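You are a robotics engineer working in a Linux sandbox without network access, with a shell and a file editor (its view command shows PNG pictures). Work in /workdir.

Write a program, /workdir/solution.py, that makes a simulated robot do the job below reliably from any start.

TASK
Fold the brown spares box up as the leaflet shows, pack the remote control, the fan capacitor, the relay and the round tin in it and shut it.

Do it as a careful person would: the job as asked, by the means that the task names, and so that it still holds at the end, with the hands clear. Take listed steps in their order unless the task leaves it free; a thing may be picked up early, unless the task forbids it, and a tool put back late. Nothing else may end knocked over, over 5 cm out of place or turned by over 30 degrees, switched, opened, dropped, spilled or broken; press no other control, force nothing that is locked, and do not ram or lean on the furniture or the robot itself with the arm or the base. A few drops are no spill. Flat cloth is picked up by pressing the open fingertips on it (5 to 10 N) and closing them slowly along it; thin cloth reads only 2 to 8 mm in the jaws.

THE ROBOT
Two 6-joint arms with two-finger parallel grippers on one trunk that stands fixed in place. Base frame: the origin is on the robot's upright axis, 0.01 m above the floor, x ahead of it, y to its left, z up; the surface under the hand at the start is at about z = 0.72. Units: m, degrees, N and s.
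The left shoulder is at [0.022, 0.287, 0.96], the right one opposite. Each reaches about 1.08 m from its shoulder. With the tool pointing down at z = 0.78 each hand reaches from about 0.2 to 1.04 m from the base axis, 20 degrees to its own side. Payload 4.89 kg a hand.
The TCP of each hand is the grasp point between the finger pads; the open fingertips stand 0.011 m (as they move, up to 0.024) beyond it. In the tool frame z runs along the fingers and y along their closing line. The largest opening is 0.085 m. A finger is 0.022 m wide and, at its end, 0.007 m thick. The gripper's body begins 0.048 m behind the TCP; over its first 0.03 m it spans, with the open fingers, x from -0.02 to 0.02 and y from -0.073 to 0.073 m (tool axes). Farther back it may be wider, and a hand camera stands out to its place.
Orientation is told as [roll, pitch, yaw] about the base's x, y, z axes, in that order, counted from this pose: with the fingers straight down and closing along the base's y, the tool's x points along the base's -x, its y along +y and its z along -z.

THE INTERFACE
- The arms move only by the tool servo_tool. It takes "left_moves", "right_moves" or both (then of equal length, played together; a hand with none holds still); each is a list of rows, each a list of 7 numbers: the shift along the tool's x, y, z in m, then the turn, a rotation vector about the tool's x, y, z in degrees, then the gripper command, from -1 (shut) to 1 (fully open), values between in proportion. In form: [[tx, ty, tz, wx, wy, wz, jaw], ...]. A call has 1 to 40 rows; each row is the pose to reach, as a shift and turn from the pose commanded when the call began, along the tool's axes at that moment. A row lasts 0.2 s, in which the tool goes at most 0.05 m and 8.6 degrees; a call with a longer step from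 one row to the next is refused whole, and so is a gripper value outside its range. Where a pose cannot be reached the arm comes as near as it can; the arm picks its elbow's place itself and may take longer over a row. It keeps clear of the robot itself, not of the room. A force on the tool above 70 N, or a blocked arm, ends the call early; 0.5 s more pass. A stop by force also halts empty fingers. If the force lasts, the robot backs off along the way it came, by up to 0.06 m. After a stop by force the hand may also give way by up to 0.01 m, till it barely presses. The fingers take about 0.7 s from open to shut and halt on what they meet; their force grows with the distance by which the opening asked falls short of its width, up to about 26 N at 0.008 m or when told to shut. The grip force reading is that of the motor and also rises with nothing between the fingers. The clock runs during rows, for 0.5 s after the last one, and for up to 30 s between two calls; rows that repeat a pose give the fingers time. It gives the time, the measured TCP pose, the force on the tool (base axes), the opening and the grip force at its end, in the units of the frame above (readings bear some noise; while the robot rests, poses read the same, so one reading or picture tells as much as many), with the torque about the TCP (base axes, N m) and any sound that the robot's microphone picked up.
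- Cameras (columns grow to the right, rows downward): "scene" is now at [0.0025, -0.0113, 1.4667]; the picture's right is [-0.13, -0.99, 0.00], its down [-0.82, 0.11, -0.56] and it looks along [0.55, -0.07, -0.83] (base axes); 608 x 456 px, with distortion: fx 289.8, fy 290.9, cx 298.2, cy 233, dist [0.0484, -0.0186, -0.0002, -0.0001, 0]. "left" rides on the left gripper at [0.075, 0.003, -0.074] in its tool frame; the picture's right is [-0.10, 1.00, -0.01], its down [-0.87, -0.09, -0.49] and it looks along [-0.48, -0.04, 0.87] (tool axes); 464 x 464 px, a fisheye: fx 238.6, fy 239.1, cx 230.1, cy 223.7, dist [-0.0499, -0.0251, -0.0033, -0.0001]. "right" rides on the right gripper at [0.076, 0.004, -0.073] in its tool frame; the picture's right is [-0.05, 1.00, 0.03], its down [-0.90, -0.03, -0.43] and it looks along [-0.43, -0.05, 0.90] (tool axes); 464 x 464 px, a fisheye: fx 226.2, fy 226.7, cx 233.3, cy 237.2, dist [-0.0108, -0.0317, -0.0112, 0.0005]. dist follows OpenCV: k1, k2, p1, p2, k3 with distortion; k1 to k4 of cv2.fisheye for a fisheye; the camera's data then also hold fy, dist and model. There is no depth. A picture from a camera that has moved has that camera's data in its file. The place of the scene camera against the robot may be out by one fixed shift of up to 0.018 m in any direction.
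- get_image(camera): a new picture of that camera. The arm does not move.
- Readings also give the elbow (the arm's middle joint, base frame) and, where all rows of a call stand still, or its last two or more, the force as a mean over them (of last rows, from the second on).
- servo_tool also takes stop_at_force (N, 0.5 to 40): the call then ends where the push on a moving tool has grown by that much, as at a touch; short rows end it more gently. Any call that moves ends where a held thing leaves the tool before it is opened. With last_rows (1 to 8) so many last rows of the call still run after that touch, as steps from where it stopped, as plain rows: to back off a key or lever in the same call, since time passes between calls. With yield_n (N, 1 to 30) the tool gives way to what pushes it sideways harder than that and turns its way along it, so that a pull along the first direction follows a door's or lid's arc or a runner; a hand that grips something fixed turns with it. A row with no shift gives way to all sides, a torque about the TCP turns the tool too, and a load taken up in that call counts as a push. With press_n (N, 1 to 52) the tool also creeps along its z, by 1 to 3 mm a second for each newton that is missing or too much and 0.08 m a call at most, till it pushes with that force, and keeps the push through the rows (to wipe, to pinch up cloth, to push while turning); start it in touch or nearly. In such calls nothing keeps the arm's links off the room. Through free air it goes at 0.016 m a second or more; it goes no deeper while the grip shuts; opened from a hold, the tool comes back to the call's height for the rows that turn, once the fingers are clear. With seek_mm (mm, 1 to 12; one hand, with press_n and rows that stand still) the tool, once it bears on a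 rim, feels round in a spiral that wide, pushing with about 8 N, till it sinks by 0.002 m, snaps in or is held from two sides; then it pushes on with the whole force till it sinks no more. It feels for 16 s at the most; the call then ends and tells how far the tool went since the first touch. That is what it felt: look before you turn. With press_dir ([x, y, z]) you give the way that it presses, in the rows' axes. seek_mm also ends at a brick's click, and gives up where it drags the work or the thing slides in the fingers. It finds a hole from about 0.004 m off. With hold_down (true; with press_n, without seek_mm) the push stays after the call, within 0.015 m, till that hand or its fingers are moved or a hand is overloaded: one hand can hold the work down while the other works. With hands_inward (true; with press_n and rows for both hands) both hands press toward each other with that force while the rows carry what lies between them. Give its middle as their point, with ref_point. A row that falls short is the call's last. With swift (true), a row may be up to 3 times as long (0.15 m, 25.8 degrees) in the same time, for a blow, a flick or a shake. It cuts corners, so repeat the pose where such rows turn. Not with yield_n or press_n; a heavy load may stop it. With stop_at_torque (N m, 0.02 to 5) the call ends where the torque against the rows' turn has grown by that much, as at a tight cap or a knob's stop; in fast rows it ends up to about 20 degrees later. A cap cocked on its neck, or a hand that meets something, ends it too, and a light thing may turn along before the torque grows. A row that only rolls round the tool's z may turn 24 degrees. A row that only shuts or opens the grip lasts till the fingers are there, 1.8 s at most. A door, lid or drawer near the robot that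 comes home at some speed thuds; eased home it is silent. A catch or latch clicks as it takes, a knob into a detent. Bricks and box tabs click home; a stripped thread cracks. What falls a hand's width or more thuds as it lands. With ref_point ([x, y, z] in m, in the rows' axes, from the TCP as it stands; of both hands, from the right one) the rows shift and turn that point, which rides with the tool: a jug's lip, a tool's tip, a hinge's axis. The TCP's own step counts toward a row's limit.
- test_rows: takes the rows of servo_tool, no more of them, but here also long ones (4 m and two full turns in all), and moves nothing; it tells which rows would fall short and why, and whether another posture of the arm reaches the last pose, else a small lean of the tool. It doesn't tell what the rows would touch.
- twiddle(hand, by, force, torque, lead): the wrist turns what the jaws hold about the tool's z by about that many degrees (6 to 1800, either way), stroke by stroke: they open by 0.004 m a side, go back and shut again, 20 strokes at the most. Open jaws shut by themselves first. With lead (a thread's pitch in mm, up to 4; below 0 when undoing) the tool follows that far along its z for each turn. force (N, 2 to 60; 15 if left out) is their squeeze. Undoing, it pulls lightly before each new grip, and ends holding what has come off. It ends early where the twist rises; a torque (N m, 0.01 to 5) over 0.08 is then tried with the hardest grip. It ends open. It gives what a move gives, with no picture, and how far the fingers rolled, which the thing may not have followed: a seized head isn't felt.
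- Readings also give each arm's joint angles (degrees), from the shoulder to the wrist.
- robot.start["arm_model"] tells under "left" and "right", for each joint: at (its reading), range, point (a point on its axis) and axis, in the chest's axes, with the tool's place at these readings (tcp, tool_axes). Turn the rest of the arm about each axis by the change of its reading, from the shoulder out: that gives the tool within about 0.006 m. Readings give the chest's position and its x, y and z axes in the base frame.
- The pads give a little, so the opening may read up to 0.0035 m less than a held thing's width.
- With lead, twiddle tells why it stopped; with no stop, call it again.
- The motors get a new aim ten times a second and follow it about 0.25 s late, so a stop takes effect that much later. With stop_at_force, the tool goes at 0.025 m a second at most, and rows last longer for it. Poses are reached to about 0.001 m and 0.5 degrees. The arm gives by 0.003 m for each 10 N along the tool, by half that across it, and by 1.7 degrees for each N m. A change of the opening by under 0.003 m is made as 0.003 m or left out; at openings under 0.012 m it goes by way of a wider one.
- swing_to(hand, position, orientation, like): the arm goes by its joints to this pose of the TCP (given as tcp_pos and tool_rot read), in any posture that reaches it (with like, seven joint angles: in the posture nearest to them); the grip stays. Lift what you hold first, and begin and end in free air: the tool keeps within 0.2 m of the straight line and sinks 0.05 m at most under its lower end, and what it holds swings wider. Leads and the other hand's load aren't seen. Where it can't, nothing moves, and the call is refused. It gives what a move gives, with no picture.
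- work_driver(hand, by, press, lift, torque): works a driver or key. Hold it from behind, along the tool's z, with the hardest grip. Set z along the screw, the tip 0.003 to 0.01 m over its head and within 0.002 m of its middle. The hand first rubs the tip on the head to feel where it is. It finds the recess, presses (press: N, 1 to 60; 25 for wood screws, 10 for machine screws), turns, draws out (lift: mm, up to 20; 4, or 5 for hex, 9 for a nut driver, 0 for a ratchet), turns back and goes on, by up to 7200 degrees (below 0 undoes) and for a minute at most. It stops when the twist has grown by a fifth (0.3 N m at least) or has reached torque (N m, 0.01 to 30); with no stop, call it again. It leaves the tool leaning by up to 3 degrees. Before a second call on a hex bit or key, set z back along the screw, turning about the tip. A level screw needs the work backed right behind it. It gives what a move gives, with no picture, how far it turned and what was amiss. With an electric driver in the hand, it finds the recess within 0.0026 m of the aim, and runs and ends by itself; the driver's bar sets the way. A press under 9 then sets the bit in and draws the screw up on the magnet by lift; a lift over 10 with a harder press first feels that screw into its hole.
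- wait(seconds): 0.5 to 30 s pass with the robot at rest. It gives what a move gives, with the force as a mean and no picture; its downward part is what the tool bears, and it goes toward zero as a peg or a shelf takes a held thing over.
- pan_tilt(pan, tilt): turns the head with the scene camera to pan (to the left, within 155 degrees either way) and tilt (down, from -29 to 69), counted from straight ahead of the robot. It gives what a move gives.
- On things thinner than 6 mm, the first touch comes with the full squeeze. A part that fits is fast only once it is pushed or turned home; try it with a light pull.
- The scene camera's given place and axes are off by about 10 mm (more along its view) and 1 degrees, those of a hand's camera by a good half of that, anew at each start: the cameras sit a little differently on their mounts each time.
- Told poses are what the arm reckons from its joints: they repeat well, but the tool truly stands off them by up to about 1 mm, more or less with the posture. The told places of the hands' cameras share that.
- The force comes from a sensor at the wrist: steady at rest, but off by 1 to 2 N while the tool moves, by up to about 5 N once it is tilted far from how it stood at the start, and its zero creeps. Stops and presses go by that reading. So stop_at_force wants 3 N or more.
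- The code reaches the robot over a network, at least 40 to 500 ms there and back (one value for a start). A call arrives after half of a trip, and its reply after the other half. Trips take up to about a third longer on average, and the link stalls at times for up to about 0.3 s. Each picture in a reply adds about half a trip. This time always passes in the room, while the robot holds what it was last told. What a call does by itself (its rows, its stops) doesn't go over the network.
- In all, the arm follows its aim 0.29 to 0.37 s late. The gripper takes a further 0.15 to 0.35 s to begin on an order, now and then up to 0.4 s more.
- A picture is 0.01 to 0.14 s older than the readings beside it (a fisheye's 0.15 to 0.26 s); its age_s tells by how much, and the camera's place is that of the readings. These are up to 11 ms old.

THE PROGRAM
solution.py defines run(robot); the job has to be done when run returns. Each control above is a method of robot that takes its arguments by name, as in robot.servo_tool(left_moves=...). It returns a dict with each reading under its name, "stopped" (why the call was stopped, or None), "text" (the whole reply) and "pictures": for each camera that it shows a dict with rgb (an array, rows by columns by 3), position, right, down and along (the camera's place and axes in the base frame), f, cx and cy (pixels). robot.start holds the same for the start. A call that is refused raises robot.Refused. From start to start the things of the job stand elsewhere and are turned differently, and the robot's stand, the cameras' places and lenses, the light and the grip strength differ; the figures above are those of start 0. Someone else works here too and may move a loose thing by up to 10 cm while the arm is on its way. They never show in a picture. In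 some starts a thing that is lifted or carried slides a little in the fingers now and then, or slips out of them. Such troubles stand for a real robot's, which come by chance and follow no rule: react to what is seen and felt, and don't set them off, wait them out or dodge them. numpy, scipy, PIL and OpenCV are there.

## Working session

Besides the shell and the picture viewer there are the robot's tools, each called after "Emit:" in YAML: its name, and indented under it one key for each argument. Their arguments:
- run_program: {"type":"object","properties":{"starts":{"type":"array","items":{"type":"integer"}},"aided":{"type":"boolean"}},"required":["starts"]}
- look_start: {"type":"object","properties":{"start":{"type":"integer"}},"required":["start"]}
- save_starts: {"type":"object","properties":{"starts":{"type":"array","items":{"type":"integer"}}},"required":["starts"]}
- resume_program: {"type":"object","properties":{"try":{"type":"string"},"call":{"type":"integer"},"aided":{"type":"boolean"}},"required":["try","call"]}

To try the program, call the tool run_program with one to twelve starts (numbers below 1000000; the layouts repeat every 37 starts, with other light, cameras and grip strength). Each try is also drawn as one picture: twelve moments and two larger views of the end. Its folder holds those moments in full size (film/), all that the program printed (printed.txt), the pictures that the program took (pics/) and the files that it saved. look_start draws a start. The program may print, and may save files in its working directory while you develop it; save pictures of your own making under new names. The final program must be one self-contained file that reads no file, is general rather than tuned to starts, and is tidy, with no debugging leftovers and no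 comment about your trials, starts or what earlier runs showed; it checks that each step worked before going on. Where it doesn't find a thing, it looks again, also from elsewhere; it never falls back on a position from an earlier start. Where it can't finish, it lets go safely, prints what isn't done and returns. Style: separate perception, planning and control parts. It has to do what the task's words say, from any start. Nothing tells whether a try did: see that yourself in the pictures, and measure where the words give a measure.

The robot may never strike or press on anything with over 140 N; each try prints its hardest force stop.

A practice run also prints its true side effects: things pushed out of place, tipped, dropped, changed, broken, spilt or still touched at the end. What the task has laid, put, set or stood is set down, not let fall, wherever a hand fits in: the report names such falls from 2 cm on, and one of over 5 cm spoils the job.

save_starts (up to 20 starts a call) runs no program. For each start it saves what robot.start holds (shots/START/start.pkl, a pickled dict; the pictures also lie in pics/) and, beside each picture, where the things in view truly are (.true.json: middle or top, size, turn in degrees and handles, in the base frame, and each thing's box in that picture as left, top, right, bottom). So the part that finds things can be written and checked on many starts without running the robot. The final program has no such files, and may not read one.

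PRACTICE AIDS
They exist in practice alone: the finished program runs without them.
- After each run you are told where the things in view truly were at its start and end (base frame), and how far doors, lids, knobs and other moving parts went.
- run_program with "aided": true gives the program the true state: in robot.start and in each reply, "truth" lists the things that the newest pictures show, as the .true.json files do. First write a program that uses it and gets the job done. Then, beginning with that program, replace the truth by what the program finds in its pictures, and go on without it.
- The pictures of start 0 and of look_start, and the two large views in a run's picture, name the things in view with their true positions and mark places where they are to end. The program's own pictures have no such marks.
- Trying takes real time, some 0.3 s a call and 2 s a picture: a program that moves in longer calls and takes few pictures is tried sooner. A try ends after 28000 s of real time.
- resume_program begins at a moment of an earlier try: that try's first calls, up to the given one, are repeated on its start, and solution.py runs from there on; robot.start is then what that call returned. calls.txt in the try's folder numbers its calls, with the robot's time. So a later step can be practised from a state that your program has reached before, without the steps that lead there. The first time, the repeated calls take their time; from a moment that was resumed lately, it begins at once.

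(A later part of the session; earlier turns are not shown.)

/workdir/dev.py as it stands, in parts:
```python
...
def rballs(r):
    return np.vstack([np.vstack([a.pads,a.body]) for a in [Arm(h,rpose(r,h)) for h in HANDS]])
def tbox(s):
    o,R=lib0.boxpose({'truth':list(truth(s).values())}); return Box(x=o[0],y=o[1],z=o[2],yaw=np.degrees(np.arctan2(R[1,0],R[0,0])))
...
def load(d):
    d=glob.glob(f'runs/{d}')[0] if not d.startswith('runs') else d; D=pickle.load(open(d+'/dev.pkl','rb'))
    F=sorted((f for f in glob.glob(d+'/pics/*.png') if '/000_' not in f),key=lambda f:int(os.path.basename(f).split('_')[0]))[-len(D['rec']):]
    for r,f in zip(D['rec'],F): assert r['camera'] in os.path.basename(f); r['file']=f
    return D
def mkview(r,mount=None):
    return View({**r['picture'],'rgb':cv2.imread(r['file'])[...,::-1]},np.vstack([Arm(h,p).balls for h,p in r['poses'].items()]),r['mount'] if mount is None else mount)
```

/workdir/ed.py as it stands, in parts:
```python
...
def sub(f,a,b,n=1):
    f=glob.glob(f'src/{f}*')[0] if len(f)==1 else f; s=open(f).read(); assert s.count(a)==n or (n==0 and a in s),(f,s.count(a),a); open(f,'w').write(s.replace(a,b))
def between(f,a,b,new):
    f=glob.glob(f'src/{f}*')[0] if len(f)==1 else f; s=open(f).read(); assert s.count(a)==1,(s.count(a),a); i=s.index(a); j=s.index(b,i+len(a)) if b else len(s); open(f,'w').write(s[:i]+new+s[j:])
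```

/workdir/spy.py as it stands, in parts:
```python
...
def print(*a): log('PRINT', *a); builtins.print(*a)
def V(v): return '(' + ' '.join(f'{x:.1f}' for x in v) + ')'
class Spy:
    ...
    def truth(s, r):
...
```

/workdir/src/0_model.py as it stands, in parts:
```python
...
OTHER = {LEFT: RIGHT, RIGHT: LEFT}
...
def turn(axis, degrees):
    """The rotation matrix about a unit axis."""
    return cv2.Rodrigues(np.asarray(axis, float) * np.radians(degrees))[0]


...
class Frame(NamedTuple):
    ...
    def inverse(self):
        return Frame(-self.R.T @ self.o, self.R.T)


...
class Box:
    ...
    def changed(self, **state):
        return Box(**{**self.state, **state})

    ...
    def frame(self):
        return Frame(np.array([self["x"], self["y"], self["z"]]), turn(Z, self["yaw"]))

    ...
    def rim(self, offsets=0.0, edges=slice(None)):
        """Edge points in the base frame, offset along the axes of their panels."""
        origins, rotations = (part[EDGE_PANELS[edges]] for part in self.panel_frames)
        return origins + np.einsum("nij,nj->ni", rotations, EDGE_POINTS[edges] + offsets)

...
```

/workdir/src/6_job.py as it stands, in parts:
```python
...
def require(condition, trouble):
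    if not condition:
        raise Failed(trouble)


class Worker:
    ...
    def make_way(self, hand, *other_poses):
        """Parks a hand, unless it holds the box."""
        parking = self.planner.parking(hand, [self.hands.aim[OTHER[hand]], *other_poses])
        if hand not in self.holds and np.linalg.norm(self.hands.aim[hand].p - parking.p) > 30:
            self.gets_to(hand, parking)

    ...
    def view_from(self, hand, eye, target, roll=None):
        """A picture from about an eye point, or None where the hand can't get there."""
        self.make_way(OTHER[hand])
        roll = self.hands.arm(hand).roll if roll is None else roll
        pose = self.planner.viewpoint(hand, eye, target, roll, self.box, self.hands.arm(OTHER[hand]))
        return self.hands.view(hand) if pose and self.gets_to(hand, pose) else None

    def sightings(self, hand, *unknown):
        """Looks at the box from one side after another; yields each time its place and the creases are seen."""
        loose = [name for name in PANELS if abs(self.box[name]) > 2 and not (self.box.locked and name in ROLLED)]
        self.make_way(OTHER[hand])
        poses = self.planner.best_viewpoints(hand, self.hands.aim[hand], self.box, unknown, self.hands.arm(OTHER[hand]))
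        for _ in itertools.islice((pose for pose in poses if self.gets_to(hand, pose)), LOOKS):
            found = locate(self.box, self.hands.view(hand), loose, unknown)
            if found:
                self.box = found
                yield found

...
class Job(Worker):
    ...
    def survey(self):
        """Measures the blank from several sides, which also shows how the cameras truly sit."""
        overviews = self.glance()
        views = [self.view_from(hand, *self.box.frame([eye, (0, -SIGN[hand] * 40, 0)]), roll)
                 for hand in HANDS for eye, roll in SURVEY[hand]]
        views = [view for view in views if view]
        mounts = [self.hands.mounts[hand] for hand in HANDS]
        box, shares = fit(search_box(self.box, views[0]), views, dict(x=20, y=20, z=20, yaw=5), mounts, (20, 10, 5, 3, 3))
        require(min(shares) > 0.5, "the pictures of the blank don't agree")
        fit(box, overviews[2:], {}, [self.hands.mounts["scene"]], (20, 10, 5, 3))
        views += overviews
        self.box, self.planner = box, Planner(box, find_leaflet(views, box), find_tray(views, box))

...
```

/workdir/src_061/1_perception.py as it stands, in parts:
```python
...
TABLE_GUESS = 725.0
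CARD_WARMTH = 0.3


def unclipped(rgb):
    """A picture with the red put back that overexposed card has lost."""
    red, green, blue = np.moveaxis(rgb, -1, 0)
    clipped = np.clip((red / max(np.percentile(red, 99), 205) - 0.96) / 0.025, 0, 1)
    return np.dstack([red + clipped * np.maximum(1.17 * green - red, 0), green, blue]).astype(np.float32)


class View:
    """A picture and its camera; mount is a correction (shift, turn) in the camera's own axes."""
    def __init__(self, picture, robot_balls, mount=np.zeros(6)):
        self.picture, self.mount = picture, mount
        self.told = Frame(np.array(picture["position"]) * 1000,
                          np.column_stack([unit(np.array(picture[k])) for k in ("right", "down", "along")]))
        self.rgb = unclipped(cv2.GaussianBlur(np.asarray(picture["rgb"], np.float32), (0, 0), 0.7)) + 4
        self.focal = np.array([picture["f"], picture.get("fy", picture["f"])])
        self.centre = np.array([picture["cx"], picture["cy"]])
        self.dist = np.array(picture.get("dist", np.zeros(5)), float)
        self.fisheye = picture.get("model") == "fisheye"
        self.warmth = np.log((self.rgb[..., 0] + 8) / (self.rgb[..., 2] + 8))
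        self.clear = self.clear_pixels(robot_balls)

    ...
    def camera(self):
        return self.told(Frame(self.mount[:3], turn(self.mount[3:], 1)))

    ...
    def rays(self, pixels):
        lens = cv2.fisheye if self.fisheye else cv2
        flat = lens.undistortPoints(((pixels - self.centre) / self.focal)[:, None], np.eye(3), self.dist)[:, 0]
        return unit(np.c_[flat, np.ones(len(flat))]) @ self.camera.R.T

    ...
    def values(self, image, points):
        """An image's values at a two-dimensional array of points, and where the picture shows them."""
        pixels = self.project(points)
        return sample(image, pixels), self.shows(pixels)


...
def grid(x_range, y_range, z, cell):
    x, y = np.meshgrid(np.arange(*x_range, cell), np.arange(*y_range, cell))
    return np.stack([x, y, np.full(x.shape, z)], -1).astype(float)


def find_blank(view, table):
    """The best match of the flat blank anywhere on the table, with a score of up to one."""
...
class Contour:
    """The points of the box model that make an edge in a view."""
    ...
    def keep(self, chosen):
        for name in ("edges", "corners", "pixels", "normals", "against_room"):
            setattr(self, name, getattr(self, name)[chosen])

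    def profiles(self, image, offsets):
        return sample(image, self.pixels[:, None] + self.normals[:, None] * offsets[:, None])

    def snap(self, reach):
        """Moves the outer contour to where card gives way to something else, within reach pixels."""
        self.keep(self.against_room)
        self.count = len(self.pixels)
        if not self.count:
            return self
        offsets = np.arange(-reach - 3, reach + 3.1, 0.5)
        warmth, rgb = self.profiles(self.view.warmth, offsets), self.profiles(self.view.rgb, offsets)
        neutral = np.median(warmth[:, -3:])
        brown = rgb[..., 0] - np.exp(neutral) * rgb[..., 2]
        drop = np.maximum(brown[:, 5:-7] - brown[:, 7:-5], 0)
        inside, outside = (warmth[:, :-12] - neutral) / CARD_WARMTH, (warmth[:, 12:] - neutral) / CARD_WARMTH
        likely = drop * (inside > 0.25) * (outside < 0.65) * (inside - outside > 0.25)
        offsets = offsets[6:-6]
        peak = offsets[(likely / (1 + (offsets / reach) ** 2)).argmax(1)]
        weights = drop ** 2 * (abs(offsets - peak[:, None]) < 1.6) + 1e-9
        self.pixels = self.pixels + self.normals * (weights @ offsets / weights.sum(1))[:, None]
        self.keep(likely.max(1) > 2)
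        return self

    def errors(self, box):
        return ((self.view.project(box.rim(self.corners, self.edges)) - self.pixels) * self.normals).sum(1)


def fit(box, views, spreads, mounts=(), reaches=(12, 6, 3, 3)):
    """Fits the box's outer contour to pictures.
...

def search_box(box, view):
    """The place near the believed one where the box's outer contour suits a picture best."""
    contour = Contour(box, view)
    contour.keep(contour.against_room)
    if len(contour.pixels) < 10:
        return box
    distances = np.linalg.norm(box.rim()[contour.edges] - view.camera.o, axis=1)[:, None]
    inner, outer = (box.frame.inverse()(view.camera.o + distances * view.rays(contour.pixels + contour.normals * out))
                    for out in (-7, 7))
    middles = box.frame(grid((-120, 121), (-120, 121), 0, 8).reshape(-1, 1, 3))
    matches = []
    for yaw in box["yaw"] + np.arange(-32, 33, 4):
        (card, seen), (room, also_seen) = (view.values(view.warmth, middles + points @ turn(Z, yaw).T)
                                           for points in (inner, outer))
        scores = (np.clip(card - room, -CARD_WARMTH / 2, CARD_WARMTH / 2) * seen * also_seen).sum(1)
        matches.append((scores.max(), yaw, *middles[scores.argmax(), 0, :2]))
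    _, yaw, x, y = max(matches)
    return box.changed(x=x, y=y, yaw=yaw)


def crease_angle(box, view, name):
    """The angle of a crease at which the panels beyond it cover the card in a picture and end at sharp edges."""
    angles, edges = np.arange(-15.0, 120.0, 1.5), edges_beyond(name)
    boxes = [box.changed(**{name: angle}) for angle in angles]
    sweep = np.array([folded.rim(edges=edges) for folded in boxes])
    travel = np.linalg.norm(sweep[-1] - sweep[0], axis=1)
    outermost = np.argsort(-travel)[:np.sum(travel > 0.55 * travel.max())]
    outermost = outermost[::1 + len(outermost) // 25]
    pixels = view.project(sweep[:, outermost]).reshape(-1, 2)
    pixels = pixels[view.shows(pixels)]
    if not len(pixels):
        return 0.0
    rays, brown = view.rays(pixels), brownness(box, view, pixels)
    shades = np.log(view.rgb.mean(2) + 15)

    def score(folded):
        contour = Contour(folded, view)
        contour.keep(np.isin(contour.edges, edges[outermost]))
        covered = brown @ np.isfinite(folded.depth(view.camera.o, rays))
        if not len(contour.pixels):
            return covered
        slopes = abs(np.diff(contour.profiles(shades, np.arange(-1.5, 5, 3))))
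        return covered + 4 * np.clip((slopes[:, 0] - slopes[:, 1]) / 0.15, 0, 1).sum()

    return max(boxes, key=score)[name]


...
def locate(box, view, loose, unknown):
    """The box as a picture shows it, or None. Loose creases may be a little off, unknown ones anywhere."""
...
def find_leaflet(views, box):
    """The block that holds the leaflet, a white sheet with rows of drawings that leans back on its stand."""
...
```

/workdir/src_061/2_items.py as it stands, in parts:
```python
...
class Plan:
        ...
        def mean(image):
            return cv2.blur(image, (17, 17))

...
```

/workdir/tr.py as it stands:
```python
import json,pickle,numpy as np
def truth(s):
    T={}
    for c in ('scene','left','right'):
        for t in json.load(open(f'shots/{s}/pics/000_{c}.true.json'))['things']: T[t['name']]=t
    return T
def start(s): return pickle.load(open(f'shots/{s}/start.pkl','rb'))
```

View /workdir/v/a.png

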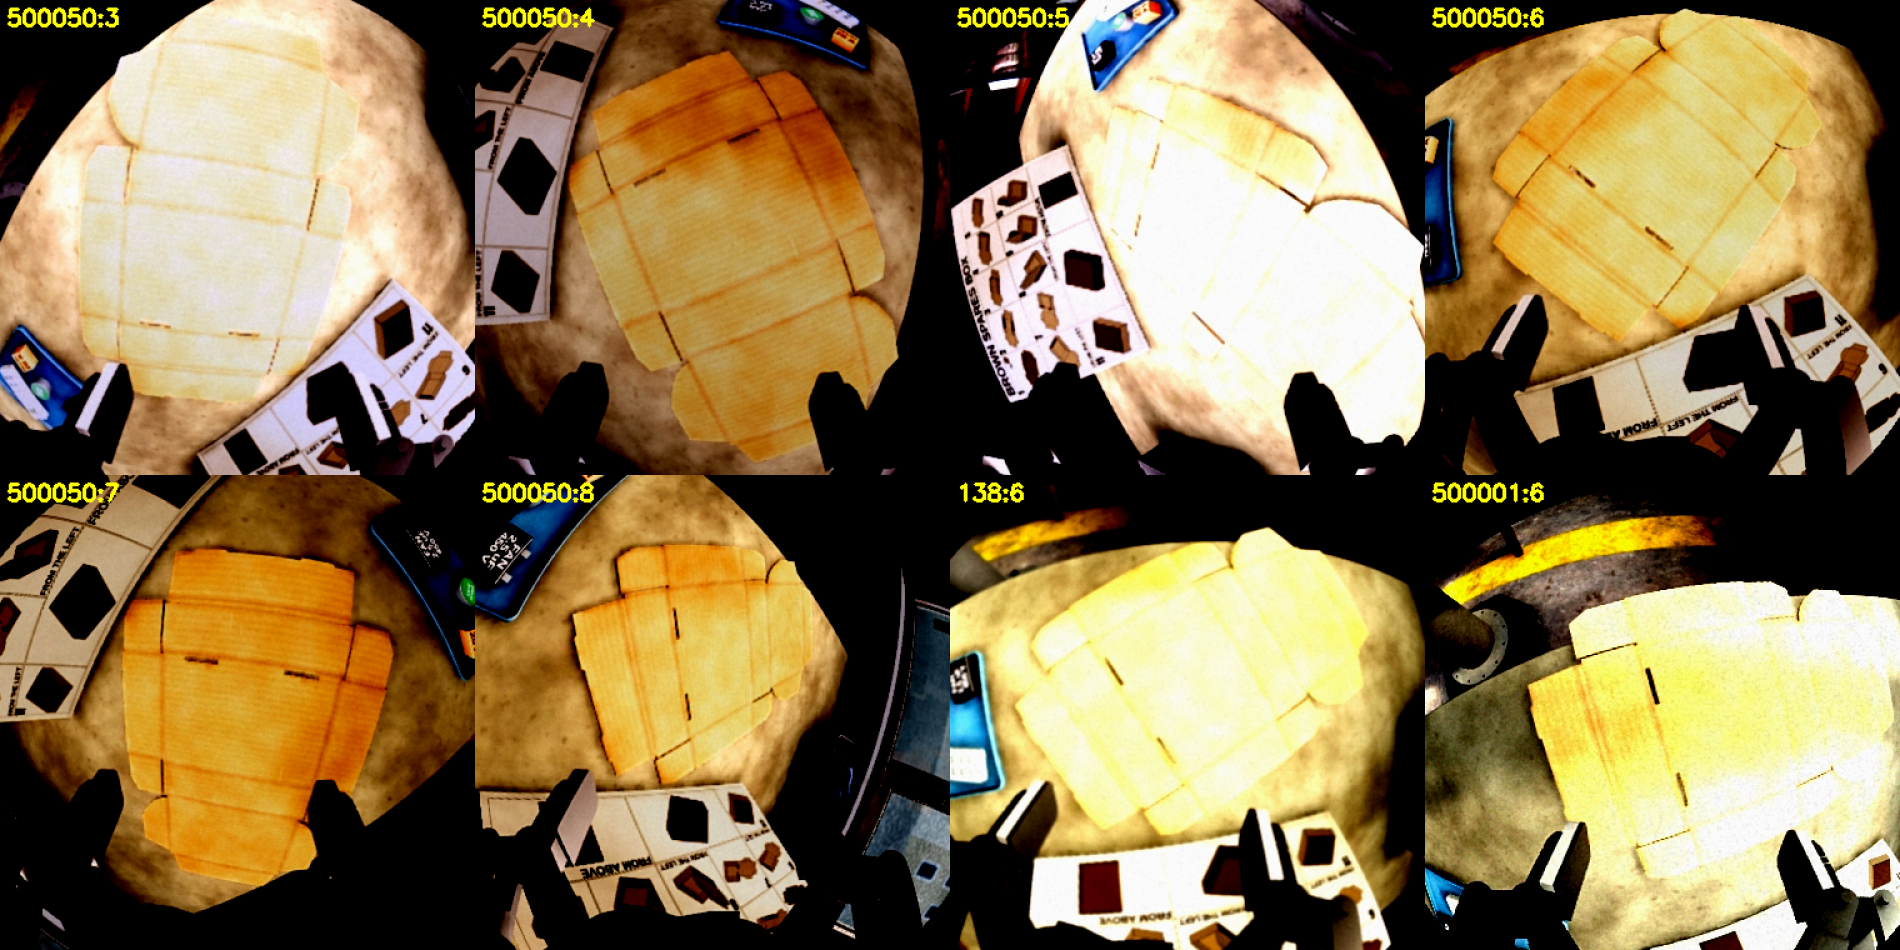

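```bash
cd /workdir && cp -r src src_062 && cat ed.py && cat > sv.py <<'E'
"""sv.py RUNGLOB... : re-run the survey fit"""
from dev import *
from multiprocessing import Pool
def one(d):
    R=load(d)['rec']; M={h:np.zeros(6) for h in HANDS}; rs=[r for r in R[3:9] if r['step']==0 and r['camera']!='scene']; t=rs[-1]['true']
    views=[mkview(r,M[r['camera']]) for r in rs]; b=rs[0]['belief']
    e=lambda f:np.r_[t.frame.inverse()(f.frame.o),f['yaw']-t['yaw']]
    s=search_box(b,*(views if os.environ.get('ALL','1')=='1' else views[:1]))
    box,sh=fit(s,views,dict(x=20,y=20,z=20,yaw=5),list(M.values()),(20,10,5,3,3))
    return d[5:],e(b),e(s),e(box),sh
with Pool(2) as p: Rr=p.map(one,[d for g in sys.argv[1:] for d in sorted(glob.glob('runs/'+g))],1)
for d,a,s,b,sh in Rr:
    if min(sh)<float(os.environ.get('MIN',.8)) or abs(b).max()>1.8: print(d,V(a),V(s),V(b),' '.join(f'{x:.2f}' for x in sh))
E=np.array([r[3] for r in Rr]); print(len(E),'median',np.median(E,0).round(2).tolist(),'rms',np.sqrt((np.clip(E,-5,5)**2).mean(0)).round(2).tolist(),'share',np.mean([np.mean(r[4]) for r in Rr]).round(3))
E
ALL=0 python3 sv.py '059*' '060*' '061*' '062*' '067*'; time python3 ev.py '061*' '062*' | tail -70
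```

```text
import glob
def sub(f,a,b,n=1):
    f=glob.glob(f'src/{f}*')[0] if len(f)==1 else f; s=open(f).read(); assert s.count(a)==n or (n==0 and a in s),(f,s.count(a),a); open(f,'w').write(s.replace(a,b))
def between(f,a,b,new):
    f=glob.glob(f'src/{f}*')[0] if len(f)==1 else f; s=open(f).read(); assert s.count(a)==1,(s.count(a),a); i=s.index(a); j=s.index(b,i+len(a)) if b else len(s); open(f,'w').write(s[:i]+new+s[j:])
059_start21 (7.5 -5.1 -9.6 -0.1) (-8.5 -5.1 -9.6 -0.1) (0.7 1.8 -0.4 -0.1) 0.86 0.75 0.91 0.75 0.93 0.96
059_start35 (-9.7 7.3 -13.6 0.5) (-1.7 -0.6 -13.6 0.5) (0.6 -1.2 -0.6 0.1) 0.90 0.89 0.76 0.83 0.90 0.82
060_start2 (-3.8 3.0 -0.0 0.4) (-3.8 3.0 -0.0 0.4) (-0.3 0.8 0.2 -0.2) 0.89 0.95 0.95 0.89 0.84 0.78
060_start21 (7.5 -5.0 -9.6 -0.1) (-8.5 -5.0 -9.6 -0.1) (0.8 1.7 -0.2 -0.1) 0.87 0.74 0.90 0.73 0.93 0.97
061_start2 (-3.8 3.0 -0.0 0.4) (-3.8 3.0 -0.0 0.4) (-0.3 0.8 0.1 -0.1) 0.91 0.94 0.94 0.90 0.87 0.80
061_start21 (7.5 -5.0 -9.6 -0.1) (-8.5 -5.0 -9.6 -0.1) (0.6 1.7 0.0 -0.1) 0.86 0.74 0.89 0.75 0.91 0.97
062_start138 (6.0 14.2 22.2 0.4) (-10.0 14.1 22.2 0.4) (-2.2 0.5 -1.7 0.1) 0.12 0.31 0.34 0.14 0.90 0.87
067_start12 (-16.1 17.9 -12.4 1.2) (-7.6 -6.0 -12.4 1.2) (-0.2 1.2 -1.3 -0.0) 0.95 0.96 0.98 0.84 0.89 0.60
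067_start500001 (-4.6 -6.4 -11.3 0.1) (-4.7 1.6 -11.3 0.1) (1.0 0.3 0.2 0.3) 0.57 0.83 0.70 0.18 0.93 0.83
067_start500004 (-24.9 1.7 17.7 -0.4) (-8.9 1.6 17.7 -0.4) (0.4 -0.3 -1.2 0.2) 0.78 0.96 0.71 0.94 0.92 0.97
067_start500014 (-9.4 -2.8 -14.1 -0.1) (-9.3 5.2 -14.1 -0.1) (0.4 -0.1 0.5 0.1) 0.82 0.89 0.75 0.92 0.89 0.94
067_start500050 (24.3 -5.9 11.3 -0.9) (-49.6 -124.8 11.3 31.1) (-69.2 -138.1 10.0 27.9) 0.10 0.12 0.01 0.05 0.05 0.02
067_start500052 (-6.6 -8.8 7.9 0.8) (-6.8 7.2 7.9 0.8) (-0.9 0.1 -2.0 0.1) 0.80 0.95 0.94 0.84 0.88 0.96
067_start500072 (-3.9 -3.6 0.6 -0.1) (-3.9 4.4 0.6 -0.1) (0.3 -0.1 -0.1 0.2) 0.86 0.96 0.77 0.87 0.76 0.89
50 median [0.16, 0.45, -0.38, 0.05] rms [0.92, 1.09, 1.0, 0.73] share 0.885
061_start8 19 ['FW'] (0.2 0.7 0.1) RFE=84/90
061_start9 19 ['FW'] (0.6 0.0 0.0) RFE=84/90
061_start9 22 ['RBE'] (2.7 -0.1 0.1)
061_start9 28 ['LW'] (2.1 -3.0 0.3)
061_start9 30 ['FL'] (-0.6 -1.2 -0.1) FL*=-9/62
062_start121 16 ['FW'] (0.9 0.4 0.1) RFE=86/80
062_start121 17 [] (0.3 0.2 0.0) RFE=86/80
062_start121 27 ['LW'] (1.1 -0.0 -0.1) LW*=63/58
062_start121 38 [] (2.0 -1.8 0.3) RW=90/94
062_start121 44 [] (0.7 -1.8 0.2) RW=90/94
062_start121 46 [] (0.9 -1.2 0.2) RW=90/94
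062_start121 48 [] (1.8 -1.8 0.2) RW=89/94
062_start121 49 [] (-0.5 -1.4 0.3) RW=89/94
062_start121 50 ['LID'] (0.6 -2.1 0.6) LID*=89/93 RW=89/93
062_start123 14 ['RFE'] (2.7 -0.3 -0.7) RS=84/80
062_start123 18 ['FW'] (0.1 2.0 1.0) RFE=86/73 FW*=-15/19
062_start123 19 ['FW'] (-0.3 2.3 0.2) RFE=86/73
062_start123 20 [] (-0.2 1.6 0.2) RFE=86/73
062_start124 17 ['FW'] (-1.1 1.0 0.0) RFE=84/79
062_start124 18 [] (0.2 -0.8 0.4) RFE=84/79
062_start124 19 ['FW'] (-0.4 -0.7 0.2) RFE=84/90
062_start125 14 ['RFE'] (3.3 -1.5 0.1)
062_start125 18 ['FW'] (1.6 -0.5 0.1) RFE=84/76
062_start125 19 [] (2.3 0.6 0.2) RFE=84/76
062_start125 20 ['FW'] (2.9 0.5 0.3) RFE=84/90 FW*=-16/50
062_start125 21 ['FW'] (2.4 0.7 0.4) RFE=84/90
062_start125 31 ['LW'] (-0.8 0.6 -0.9) LW*=101/90
062_start125 32 ['LW'] (-0.8 -0.3 -0.4) LW*=101/90
062_start125 33 ['FL'] (-0.9 -0.0 -0.1) LW=98/90
062_start125 34 [] (2.2 -2.3 0.1) LW=98/90
062_start125 40 [] (0.4 -1.1 0.1) LW=98/90
062_start125 42 [] (1.9 -2.0 -0.1) LW=98/90
062_start125 44 [] (0.1 -0.9 0.1) LW=98/90
062_start125 46 [] (0.4 -1.1 0.2) LW=98/90
062_start125 47 [] (0.1 -0.3 0.1) LW=98/90
062_start125 48 ['LID'] (1.9 -2.8 0.3) LW=98/89
062_start126 17 ['FW'] (1.0 0.9 0.0) RFE=84/78
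062_start126 18 [] (1.4 0.3 0.1) RFE=84/78
062_start126 19 ['FW'] (1.2 0.4 -0.1) RFE=84/90
062_start128 16 ['FW'] (0.2 0.8 0.0) RFE=85/77
062_start128 17 [] (-0.4 -0.1 -0.3) RFE=85/77
062_start128 18 ['FW'] (0.7 0.2 0.1) FW*=118/49
062_start128 19 ['FW'] (-0.6 1.7 -0.3) FW*=118/49
062_start130 16 ['FW'] (-0.5 0.5 0.0) LFE=83/77
062_start130 17 [] (-0.1 1.4 0.3) LFE=83/77
062_start130 18 ['FW'] (0.6 1.0 0.2) RFE=85/94
062_start130 45 ['LID'] (0.0 -3.7 0.3) LBE=94/90
062_start131 14 ['LFE'] (-1.5 -1.0 -0.3) LFE*=-16/85
062_start131 17 ['FW'] (-0.5 1.5 -0.3) LFE=84/79
062_start131 18 [] (-0.6 0.5 -0.2) LFE=84/79
062_start131 20 ['FW'] (-0.5 0.9 -0.4) FW*=84/90
062_start131 46 ['LID'] (-0.1 -1.2 0.0) RBE=95/90
062_start134 16 ['FW'] (-0.1 1.2 -0.1) RFE=84/79
062_start134 17 [] (0.4 -0.4 -0.1) RFE=84/79
062_start134 18 ['FW'] (0.3 0.4 -0.0) RFE=84/90
062_start134 21 ['RBE'] (2.5 2.1 0.1)
062_start134 56 ['LID'] (-0.4 -0.9 0.1) LID*=89/93
062_start135 10 ['RS'] (-0.2 0.5 -0.3) RS*=5/0 RFE=-11/0 RBE=-11/0
062_start135 11 ['RS'] (-0.4 -0.3 -0.3) RS*=6/0 RFE=-10/0 RBE=-9/0
062_start135 12 ['RS'] (0.5 0.7 -0.3) RFE=-8/0 RBE=-8/0
062_start135 13 [] (0.3 1.2 0.1) RFE=-6/0 RBE=-7/0
062_start135 20 ['FW'] (-0.1 0.8 0.4) RFE=84/80
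062_start135 21 [] (0.4 -0.1 0.3) RFE=84/80
062_start135 22 ['FW'] (1.4 0.8 0.4) RFE=84/90
062_start136 17 ['FW'] (1.0 0.8 -0.3) RFE=85/79
062_start136 18 [] (0.0 0.6 -0.4) RFE=85/79
062_start136 24 ['BW'] None
062_start136 52 ['LID'] (2.1 -2.8 -0.3)
620 mean [0.28, 0.31, 0.01] sd [0.87, 1.13, 0.25]
BW30:0.2±0.0(3) FL60:-0.3±1.4(23) FW30:-0.8±0.8(23) FW60:-0.0±0.8(23) FW90:-0.2±0.7(23) LBE90:0.5±1.5(22) LFE90:-0.1±1.3(28) LID90:-2.8±0.9(21) LS90:0.5±0.4(21) LW60:0.6±1.5(21) LW90:0.6±0.9(22) RBE90:0.8±1.0(21) RFE90:0.4±1.1(22) RS0:5.4±0.2(3) RS90:0.1±0.6(21) RW60:0.2±1.2(21) RW90:1.2±0.5(22)
real	3m8.458s
user	6m7.822s
sys	0m0.390s
```

```bash
cd /workdir && python3 - <<'E'
from ed import *
sub('1','''        self.rgb = unclipped(cv2.GaussianBlur(np.asarray(picture["rgb"], np.float32), (0, 0), 0.7)) + 4
''','''        self.raw = cv2.GaussianBlur(np.asarray(picture["rgb"], np.float32), (0, 0), 0.7)
        self.rgb = unclipped(self.raw) + 4
''')
between('1','    def snap(self, reach):','    def errors','''    def snap(self, reach):
        """Moves the outer contour, within reach pixels, to where brown ends or, in glare, to any change of colour."""
        self.keep(self.against_room)
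        self.count = len(self.pixels)
        if not self.count:
            return self
        offsets = np.arange(-reach - 3, reach + 3.1, 0.5)
        warmth, rgb, raw = (self.profiles(image, offsets) for image in (self.view.warmth, self.view.rgb, self.view.raw))
        neutral = np.median(warmth[:, -3:])
        brown = rgb[..., 0] - np.exp(neutral) * rgb[..., 2]
        drop = np.maximum(brown[:, 5:-7] - brown[:, 7:-5], 0)
        inside, outside = (warmth[:, :-12] - neutral) / CARD_WARMTH, (warmth[:, 12:] - neutral) / CARD_WARMTH
        likely = drop * (inside > 0.25) * (outside < 0.65) * (inside - outside > 0.25)
        bright = raw[:, :-12, 1] > GLARE
        glared = bright[:, 0] & ((inside - outside).max(1) < float(os.environ.get('A',0.45)))
        drop[glared] = np.linalg.norm(raw[:, 5:-7] - raw[:, 7:-5], axis=2)[glared] / float(os.environ.get('B',1.5))
        likely[glared] = (drop * bright)[glared]
        offsets = offsets[6:-6]
        peak = offsets[(likely / (1 + (offsets / reach) ** 2)).argmax(1)]
        weights = drop ** 2 * (abs(offsets - peak[:, None]) < 1.6) + 1e-9
        self.pixels = self.pixels + self.normals * (weights @ offsets / weights.sum(1))[:, None]
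        self.keep(likely.max(1) > 2)
        return self

''')
sub('1','CARD_WARMTH = 0.3\n','CARD_WARMTH, GLARE = 0.3, 205\n')
between('1','def search_box(box, view):','def crease_angle','''def search_box(box, *views):
    """The place near the believed one where the box's outer contour suits some pictures best."""
    middles = box.frame(grid((-120, 121), (-120, 121), 0, 8).reshape(-1, 1, 3))
    yaws = box["yaw"] + np.arange(-32, 33, 4)
    scores = np.zeros((len(yaws), len(middles)))
    for view in views:
        contour = Contour(box, view)
        contour.keep(contour.against_room)
        if len(contour.pixels) < 10:
            continue
        eye = view.camera.o
        distances = np.linalg.norm(box.rim()[contour.edges] - eye, axis=1)[:, None]
        inner, outer = (box.frame.inverse()(eye + distances * view.rays(contour.pixels + contour.normals * out))
                        for out in (-7, 7))
        for yaw, score in zip(yaws, scores):
            (card, seen), (room, also_seen) = (view.values(view.warmth, middles + points @ turn(Z, yaw).T)
                                               for points in (inner, outer))
            score += (np.clip(card - room, -CARD_WARMTH / 2, CARD_WARMTH / 2) * seen * also_seen).sum(1)
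    x, y, _ = middles[scores.max(0).argmax(), 0]
    return box.changed(x=x, y=y, yaw=yaws[scores.max(1).argmax()]) if scores.any() else box


''')
E
python3 sv.py '059*' '060*' '061*' '062*' '067*'
```

```text
059_start21 (7.5 -5.1 -9.6 -0.1) (7.5 2.9 -9.6 -0.1) (0.7 1.8 -0.4 -0.1) 0.86 0.79 0.91 0.76 0.93 0.96
060_start2 (-3.8 3.0 -0.0 0.4) (4.3 -4.9 -0.0 0.4) (-0.3 0.9 0.3 -0.2) 0.90 0.95 0.94 0.90 0.86 0.79
060_start21 (7.5 -5.0 -9.6 -0.1) (7.5 3.0 -9.6 -0.1) (0.6 1.8 -0.1 -0.2) 0.86 0.79 0.90 0.73 0.92 0.97
061_start2 (-3.8 3.0 -0.0 0.4) (4.3 -4.9 -0.0 0.4) (-0.2 0.8 0.0 -0.1) 0.91 0.94 0.93 0.91 0.87 0.80
061_start21 (7.5 -5.0 -9.6 -0.1) (7.5 3.0 -9.6 -0.1) (0.6 1.7 0.1 -0.1) 0.87 0.76 0.90 0.74 0.91 0.97
062_start138 (6.0 14.2 22.2 0.4) (-17.8 -10.0 22.2 0.4) (-0.8 0.5 -0.2 0.1) 0.93 0.89 0.86 0.87 0.74 0.78
067_start500001 (-4.6 -6.4 -11.3 0.1) (3.3 1.7 -11.3 0.1) (0.5 1.2 1.6 -0.0) 0.68 0.84 0.70 0.74 0.79 0.77
067_start500002 (7.4 12.0 -10.1 -0.0) (7.4 4.0 -10.1 -0.0) (0.8 0.9 0.4 -0.0) 0.93 0.87 0.80 0.88 0.94 0.96
067_start500014 (-9.4 -2.8 -14.1 -0.1) (6.6 -10.8 -14.1 -0.1) (0.4 0.2 0.3 0.0) 0.82 0.89 0.78 0.92 0.91 0.93
067_start500050 (24.3 -5.9 11.3 -0.9) (0.3 -5.6 11.3 -0.9) (-0.9 0.5 -0.1 0.5) 0.53 0.88 0.43 0.74 0.93 0.77
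067_start500052 (-6.6 -8.8 7.9 0.8) (-6.7 -0.8 7.9 0.8) (-0.9 0.1 -2.0 0.1) 0.81 0.96 0.94 0.84 0.89 0.96
067_start500072 (-3.9 -3.6 0.6 -0.1) (4.1 4.4 0.6 -0.1) (0.2 0.0 0.0 0.2) 0.87 0.96 0.79 0.90 0.81 0.89
50 median [0.17, 0.54, -0.33, 0.02] rms [0.53, 0.85, 0.7, 0.18] share 0.912
```

```bash
cd /workdir && for ab in "0.3 1.5" "0.6 1.5" "0.45 1.0" "0.6 1.0"; do set -- $ab; echo A=$1 B=$2; MIN=.72 A=$1 B=$2 python3 sv.py '061*' '062*' '067*'; done; MIN=.72 python3 sv.py '061*' '062*' '067*'
```

```text
A=0.3 B=1.5
062_start138 (6.0 14.2 22.2 0.4) (-17.8 -10.0 22.2 0.4) (-0.9 0.5 -0.3 -0.0) 0.88 0.85 0.77 0.70 0.79 0.75
067_start500001 (-4.6 -6.4 -11.3 0.1) (3.3 1.7 -11.3 0.1) (0.7 1.0 1.5 0.1) 0.67 0.84 0.71 0.56 0.86 0.73
067_start500050 (24.3 -5.9 11.3 -0.9) (0.3 -5.6 11.3 -0.9) (-0.6 0.3 -0.7 0.2) 0.49 0.90 0.42 0.68 0.91 0.83
067_start500052 (-6.6 -8.8 7.9 0.8) (-6.7 -0.8 7.9 0.8) (-0.9 0.1 -2.0 0.1) 0.79 0.95 0.94 0.84 0.89 0.97
30 median [0.22, 0.33, -0.3, 0.04] rms [0.56, 0.73, 0.74, 0.15] share 0.9
A=0.6 B=1.5
067_start500001 (-4.6 -6.4 -11.3 0.1) (3.3 1.7 -11.3 0.1) (0.4 1.3 1.7 -0.1) 0.69 0.81 0.71 0.78 0.78 0.80
067_start500050 (24.3 -5.9 11.3 -0.9) (0.3 -5.6 11.3 -0.9) (-0.9 0.8 1.3 0.5) 0.55 0.85 0.42 0.73 0.89 0.76
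067_start500052 (-6.6 -8.8 7.9 0.8) (-6.7 -0.8 7.9 0.8) (-0.9 0.1 -2.0 0.1) 0.78 0.94 0.94 0.84 0.89 0.97
30 median [0.2, 0.49, -0.26, 0.06] rms [0.58, 0.77, 0.76, 0.17] share 0.904
A=0.45 B=1.0
067_start500001 (-4.6 -6.4 -11.3 0.1) (3.3 1.7 -11.3 0.1) (0.4 1.2 1.6 -0.0) 0.67 0.83 0.70 0.76 0.79 0.78
067_start500050 (24.3 -5.9 11.3 -0.9) (0.3 -5.6 11.3 -0.9) (-0.9 0.5 -0.1 0.5) 0.59 0.89 0.47 0.76 0.93 0.75
067_start500052 (-6.6 -8.8 7.9 0.8) (-6.7 -0.8 7.9 0.8) (-0.9 0.1 -2.0 0.1) 0.80 0.95 0.94 0.84 0.89 0.96
30 median [0.21, 0.4, -0.26, 0.05] rms [0.57, 0.74, 0.74, 0.16] share 0.905
A=0.6 B=1.0
067_start500001 (-4.6 -6.4 -11.3 0.1) (3.3 1.7 -11.3 0.1) (0.4 1.3 1.7 -0.1) 0.69 0.81 0.72 0.84 0.77 0.81
067_start500050 (24.3 -5.9 11.3 -0.9) (0.3 -5.6 11.3 -0.9) (-1.0 0.7 1.4 0.5) 0.64 0.87 0.48 0.77 0.89 0.79
067_start500052 (-6.6 -8.8 7.9 0.8) (-6.7 -0.8 7.9 0.8) (-0.9 0.1 -2.0 0.1) 0.78 0.95 0.94 0.85 0.89 0.97
30 median [0.2, 0.49, -0.27, 0.06] rms [0.58, 0.76, 0.77, 0.18] share 0.906
067_start500001 (-4.6 -6.4 -11.3 0.1) (3.3 1.7 -11.3 0.1) (0.5 1.2 1.6 -0.0) 0.68 0.84 0.70 0.74 0.79 0.77
067_start500050 (24.3 -5.9 11.3 -0.9) (0.3 -5.6 11.3 -0.9) (-0.9 0.5 -0.1 0.5) 0.53 0.88 0.43 0.74 0.93 0.77
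067_start500052 (-6.6 -8.8 7.9 0.8) (-6.7 -0.8 7.9 0.8) (-0.9 0.1 -2.0 0.1) 0.81 0.96 0.94 0.84 0.89 0.96
30 median [0.21, 0.41, -0.27, 0.04] rms [0.57, 0.74, 0.73, 0.17] share 0.905
```

```bash
cd /workdir && python3 - <<'E'
from ed import *
sub('1',"float(os.environ.get('A',0.45)))","0.4)")
sub('1',"[glared] / float(os.environ.get('B',1.5))","[glared]")
sub('6','''        box, shares = fit(search_box(self.box, views[0]), views, dict(x=20, y=20, z=20, yaw=5), mounts, (20, 10, 5, 3, 3))
        require(min(shares) > 0.5, "the pictures of the blank don't agree")
''','''        box, shares = fit(search_box(self.box, *views), views, dict(x=20, y=20, z=20, yaw=5), mounts, (20, 10, 5, 3, 3))
        require(np.mean(np.greater(shares, 0.5)) > 0.6, "the pictures of the blank don't agree")
''')
sub('6','''        self.make_way(OTHER[hand])
        poses = self.planner.best''','''        expected = {name: self.box[name] for name in unknown}
        self.make_way(OTHER[hand])
        poses = self.planner.best''')
sub('6','found = locate(self.box, self.hands.view(hand)','found = locate(self.box.changed(**expected), self.hands.view(hand)')
sub('1','np.arange(-15.0, 120.0, 1.5)','np.arange(-15.0, box[name] + 30, 1.5)')
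E
cat > t25.py <<'E'
"""glance on all saved starts"""
from dev import *
from multiprocessing import Pool
def one(s):
    S=start(s); t=tbox(s); B=rballs(S); views=[View(S['pictures'][c],B) for c in ('left','right','scene')]
    M=[find_blank(v,TABLE_GUESS) for v in views]
    (score,box),view=max(zip(M,views),key=lambda m:m[0][0]+.1*m[1].fisheye)
    e=lambda f:np.r_[t.frame.inverse()(f.frame.o),(f['yaw']-t['yaw']+180)%360-180]
    f,sh=fit(box,[view],dict(x=20,y=20,z=20,yaw=5)); L=find_leaflet(views,f); T=truth(s).get('box leaflet')
    le=np.linalg.norm((L.frame((-55,0,0))-np.array(T['centre'])*1000)[:2]) if T else 0
    return s,[m[0] for m in M],[m[1] and abs(e(m[1])).max()<50 for m in M],e(f),sh[0],le
with Pool(2) as p: Rr=p.map(one,sorted(map(int,os.listdir('shots'))),2)
for s,sc,ok,e,sh,le in Rr:
    if max(sc)<.6 or abs(e).max()>28 or le>60: print(s,' '.join(f'{x:.2f}{"" if o else "!"}' for x,o in zip(sc,ok)),V(e),f'{sh:.2f} leaflet {le:.0f}')
print(np.percentile([r[5] for r in Rr],[10,50,90,100]), max(x for r in Rr for x,o in zip(r[1],r[2]) if not o))
E
time python3 t25.py
```

```text
7 0.50 0.33! 0.28! (-1.2 -5.3 -4.0 0.7) 0.96 leaflet 0
500003 0.23! 0.35! 0.57 (-7.8 -15.9 -6.8 0.3) 1.00 leaflet 0
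500025 0.24! 0.55 0.29! (-0.1 6.6 -7.8 -0.2) 1.00 leaflet 0
500040 0.24! 0.37 0.56 (-7.8 -6.9 -15.1 1.3) 1.00 leaflet 0
500062 0.23! 0.28! 0.29! (467.1 -923.1 -3.3 160.2) 0.46 leaflet 0
500077 0.58 0.41 0.46 (-9.1 -9.7 14.3 0.8) 0.92 leaflet 0
[ 0.   0.   9.7 57.4] 0.7875295877456665
real	2m59.110s
user	5m46.525s
sys	0m3.653s
```

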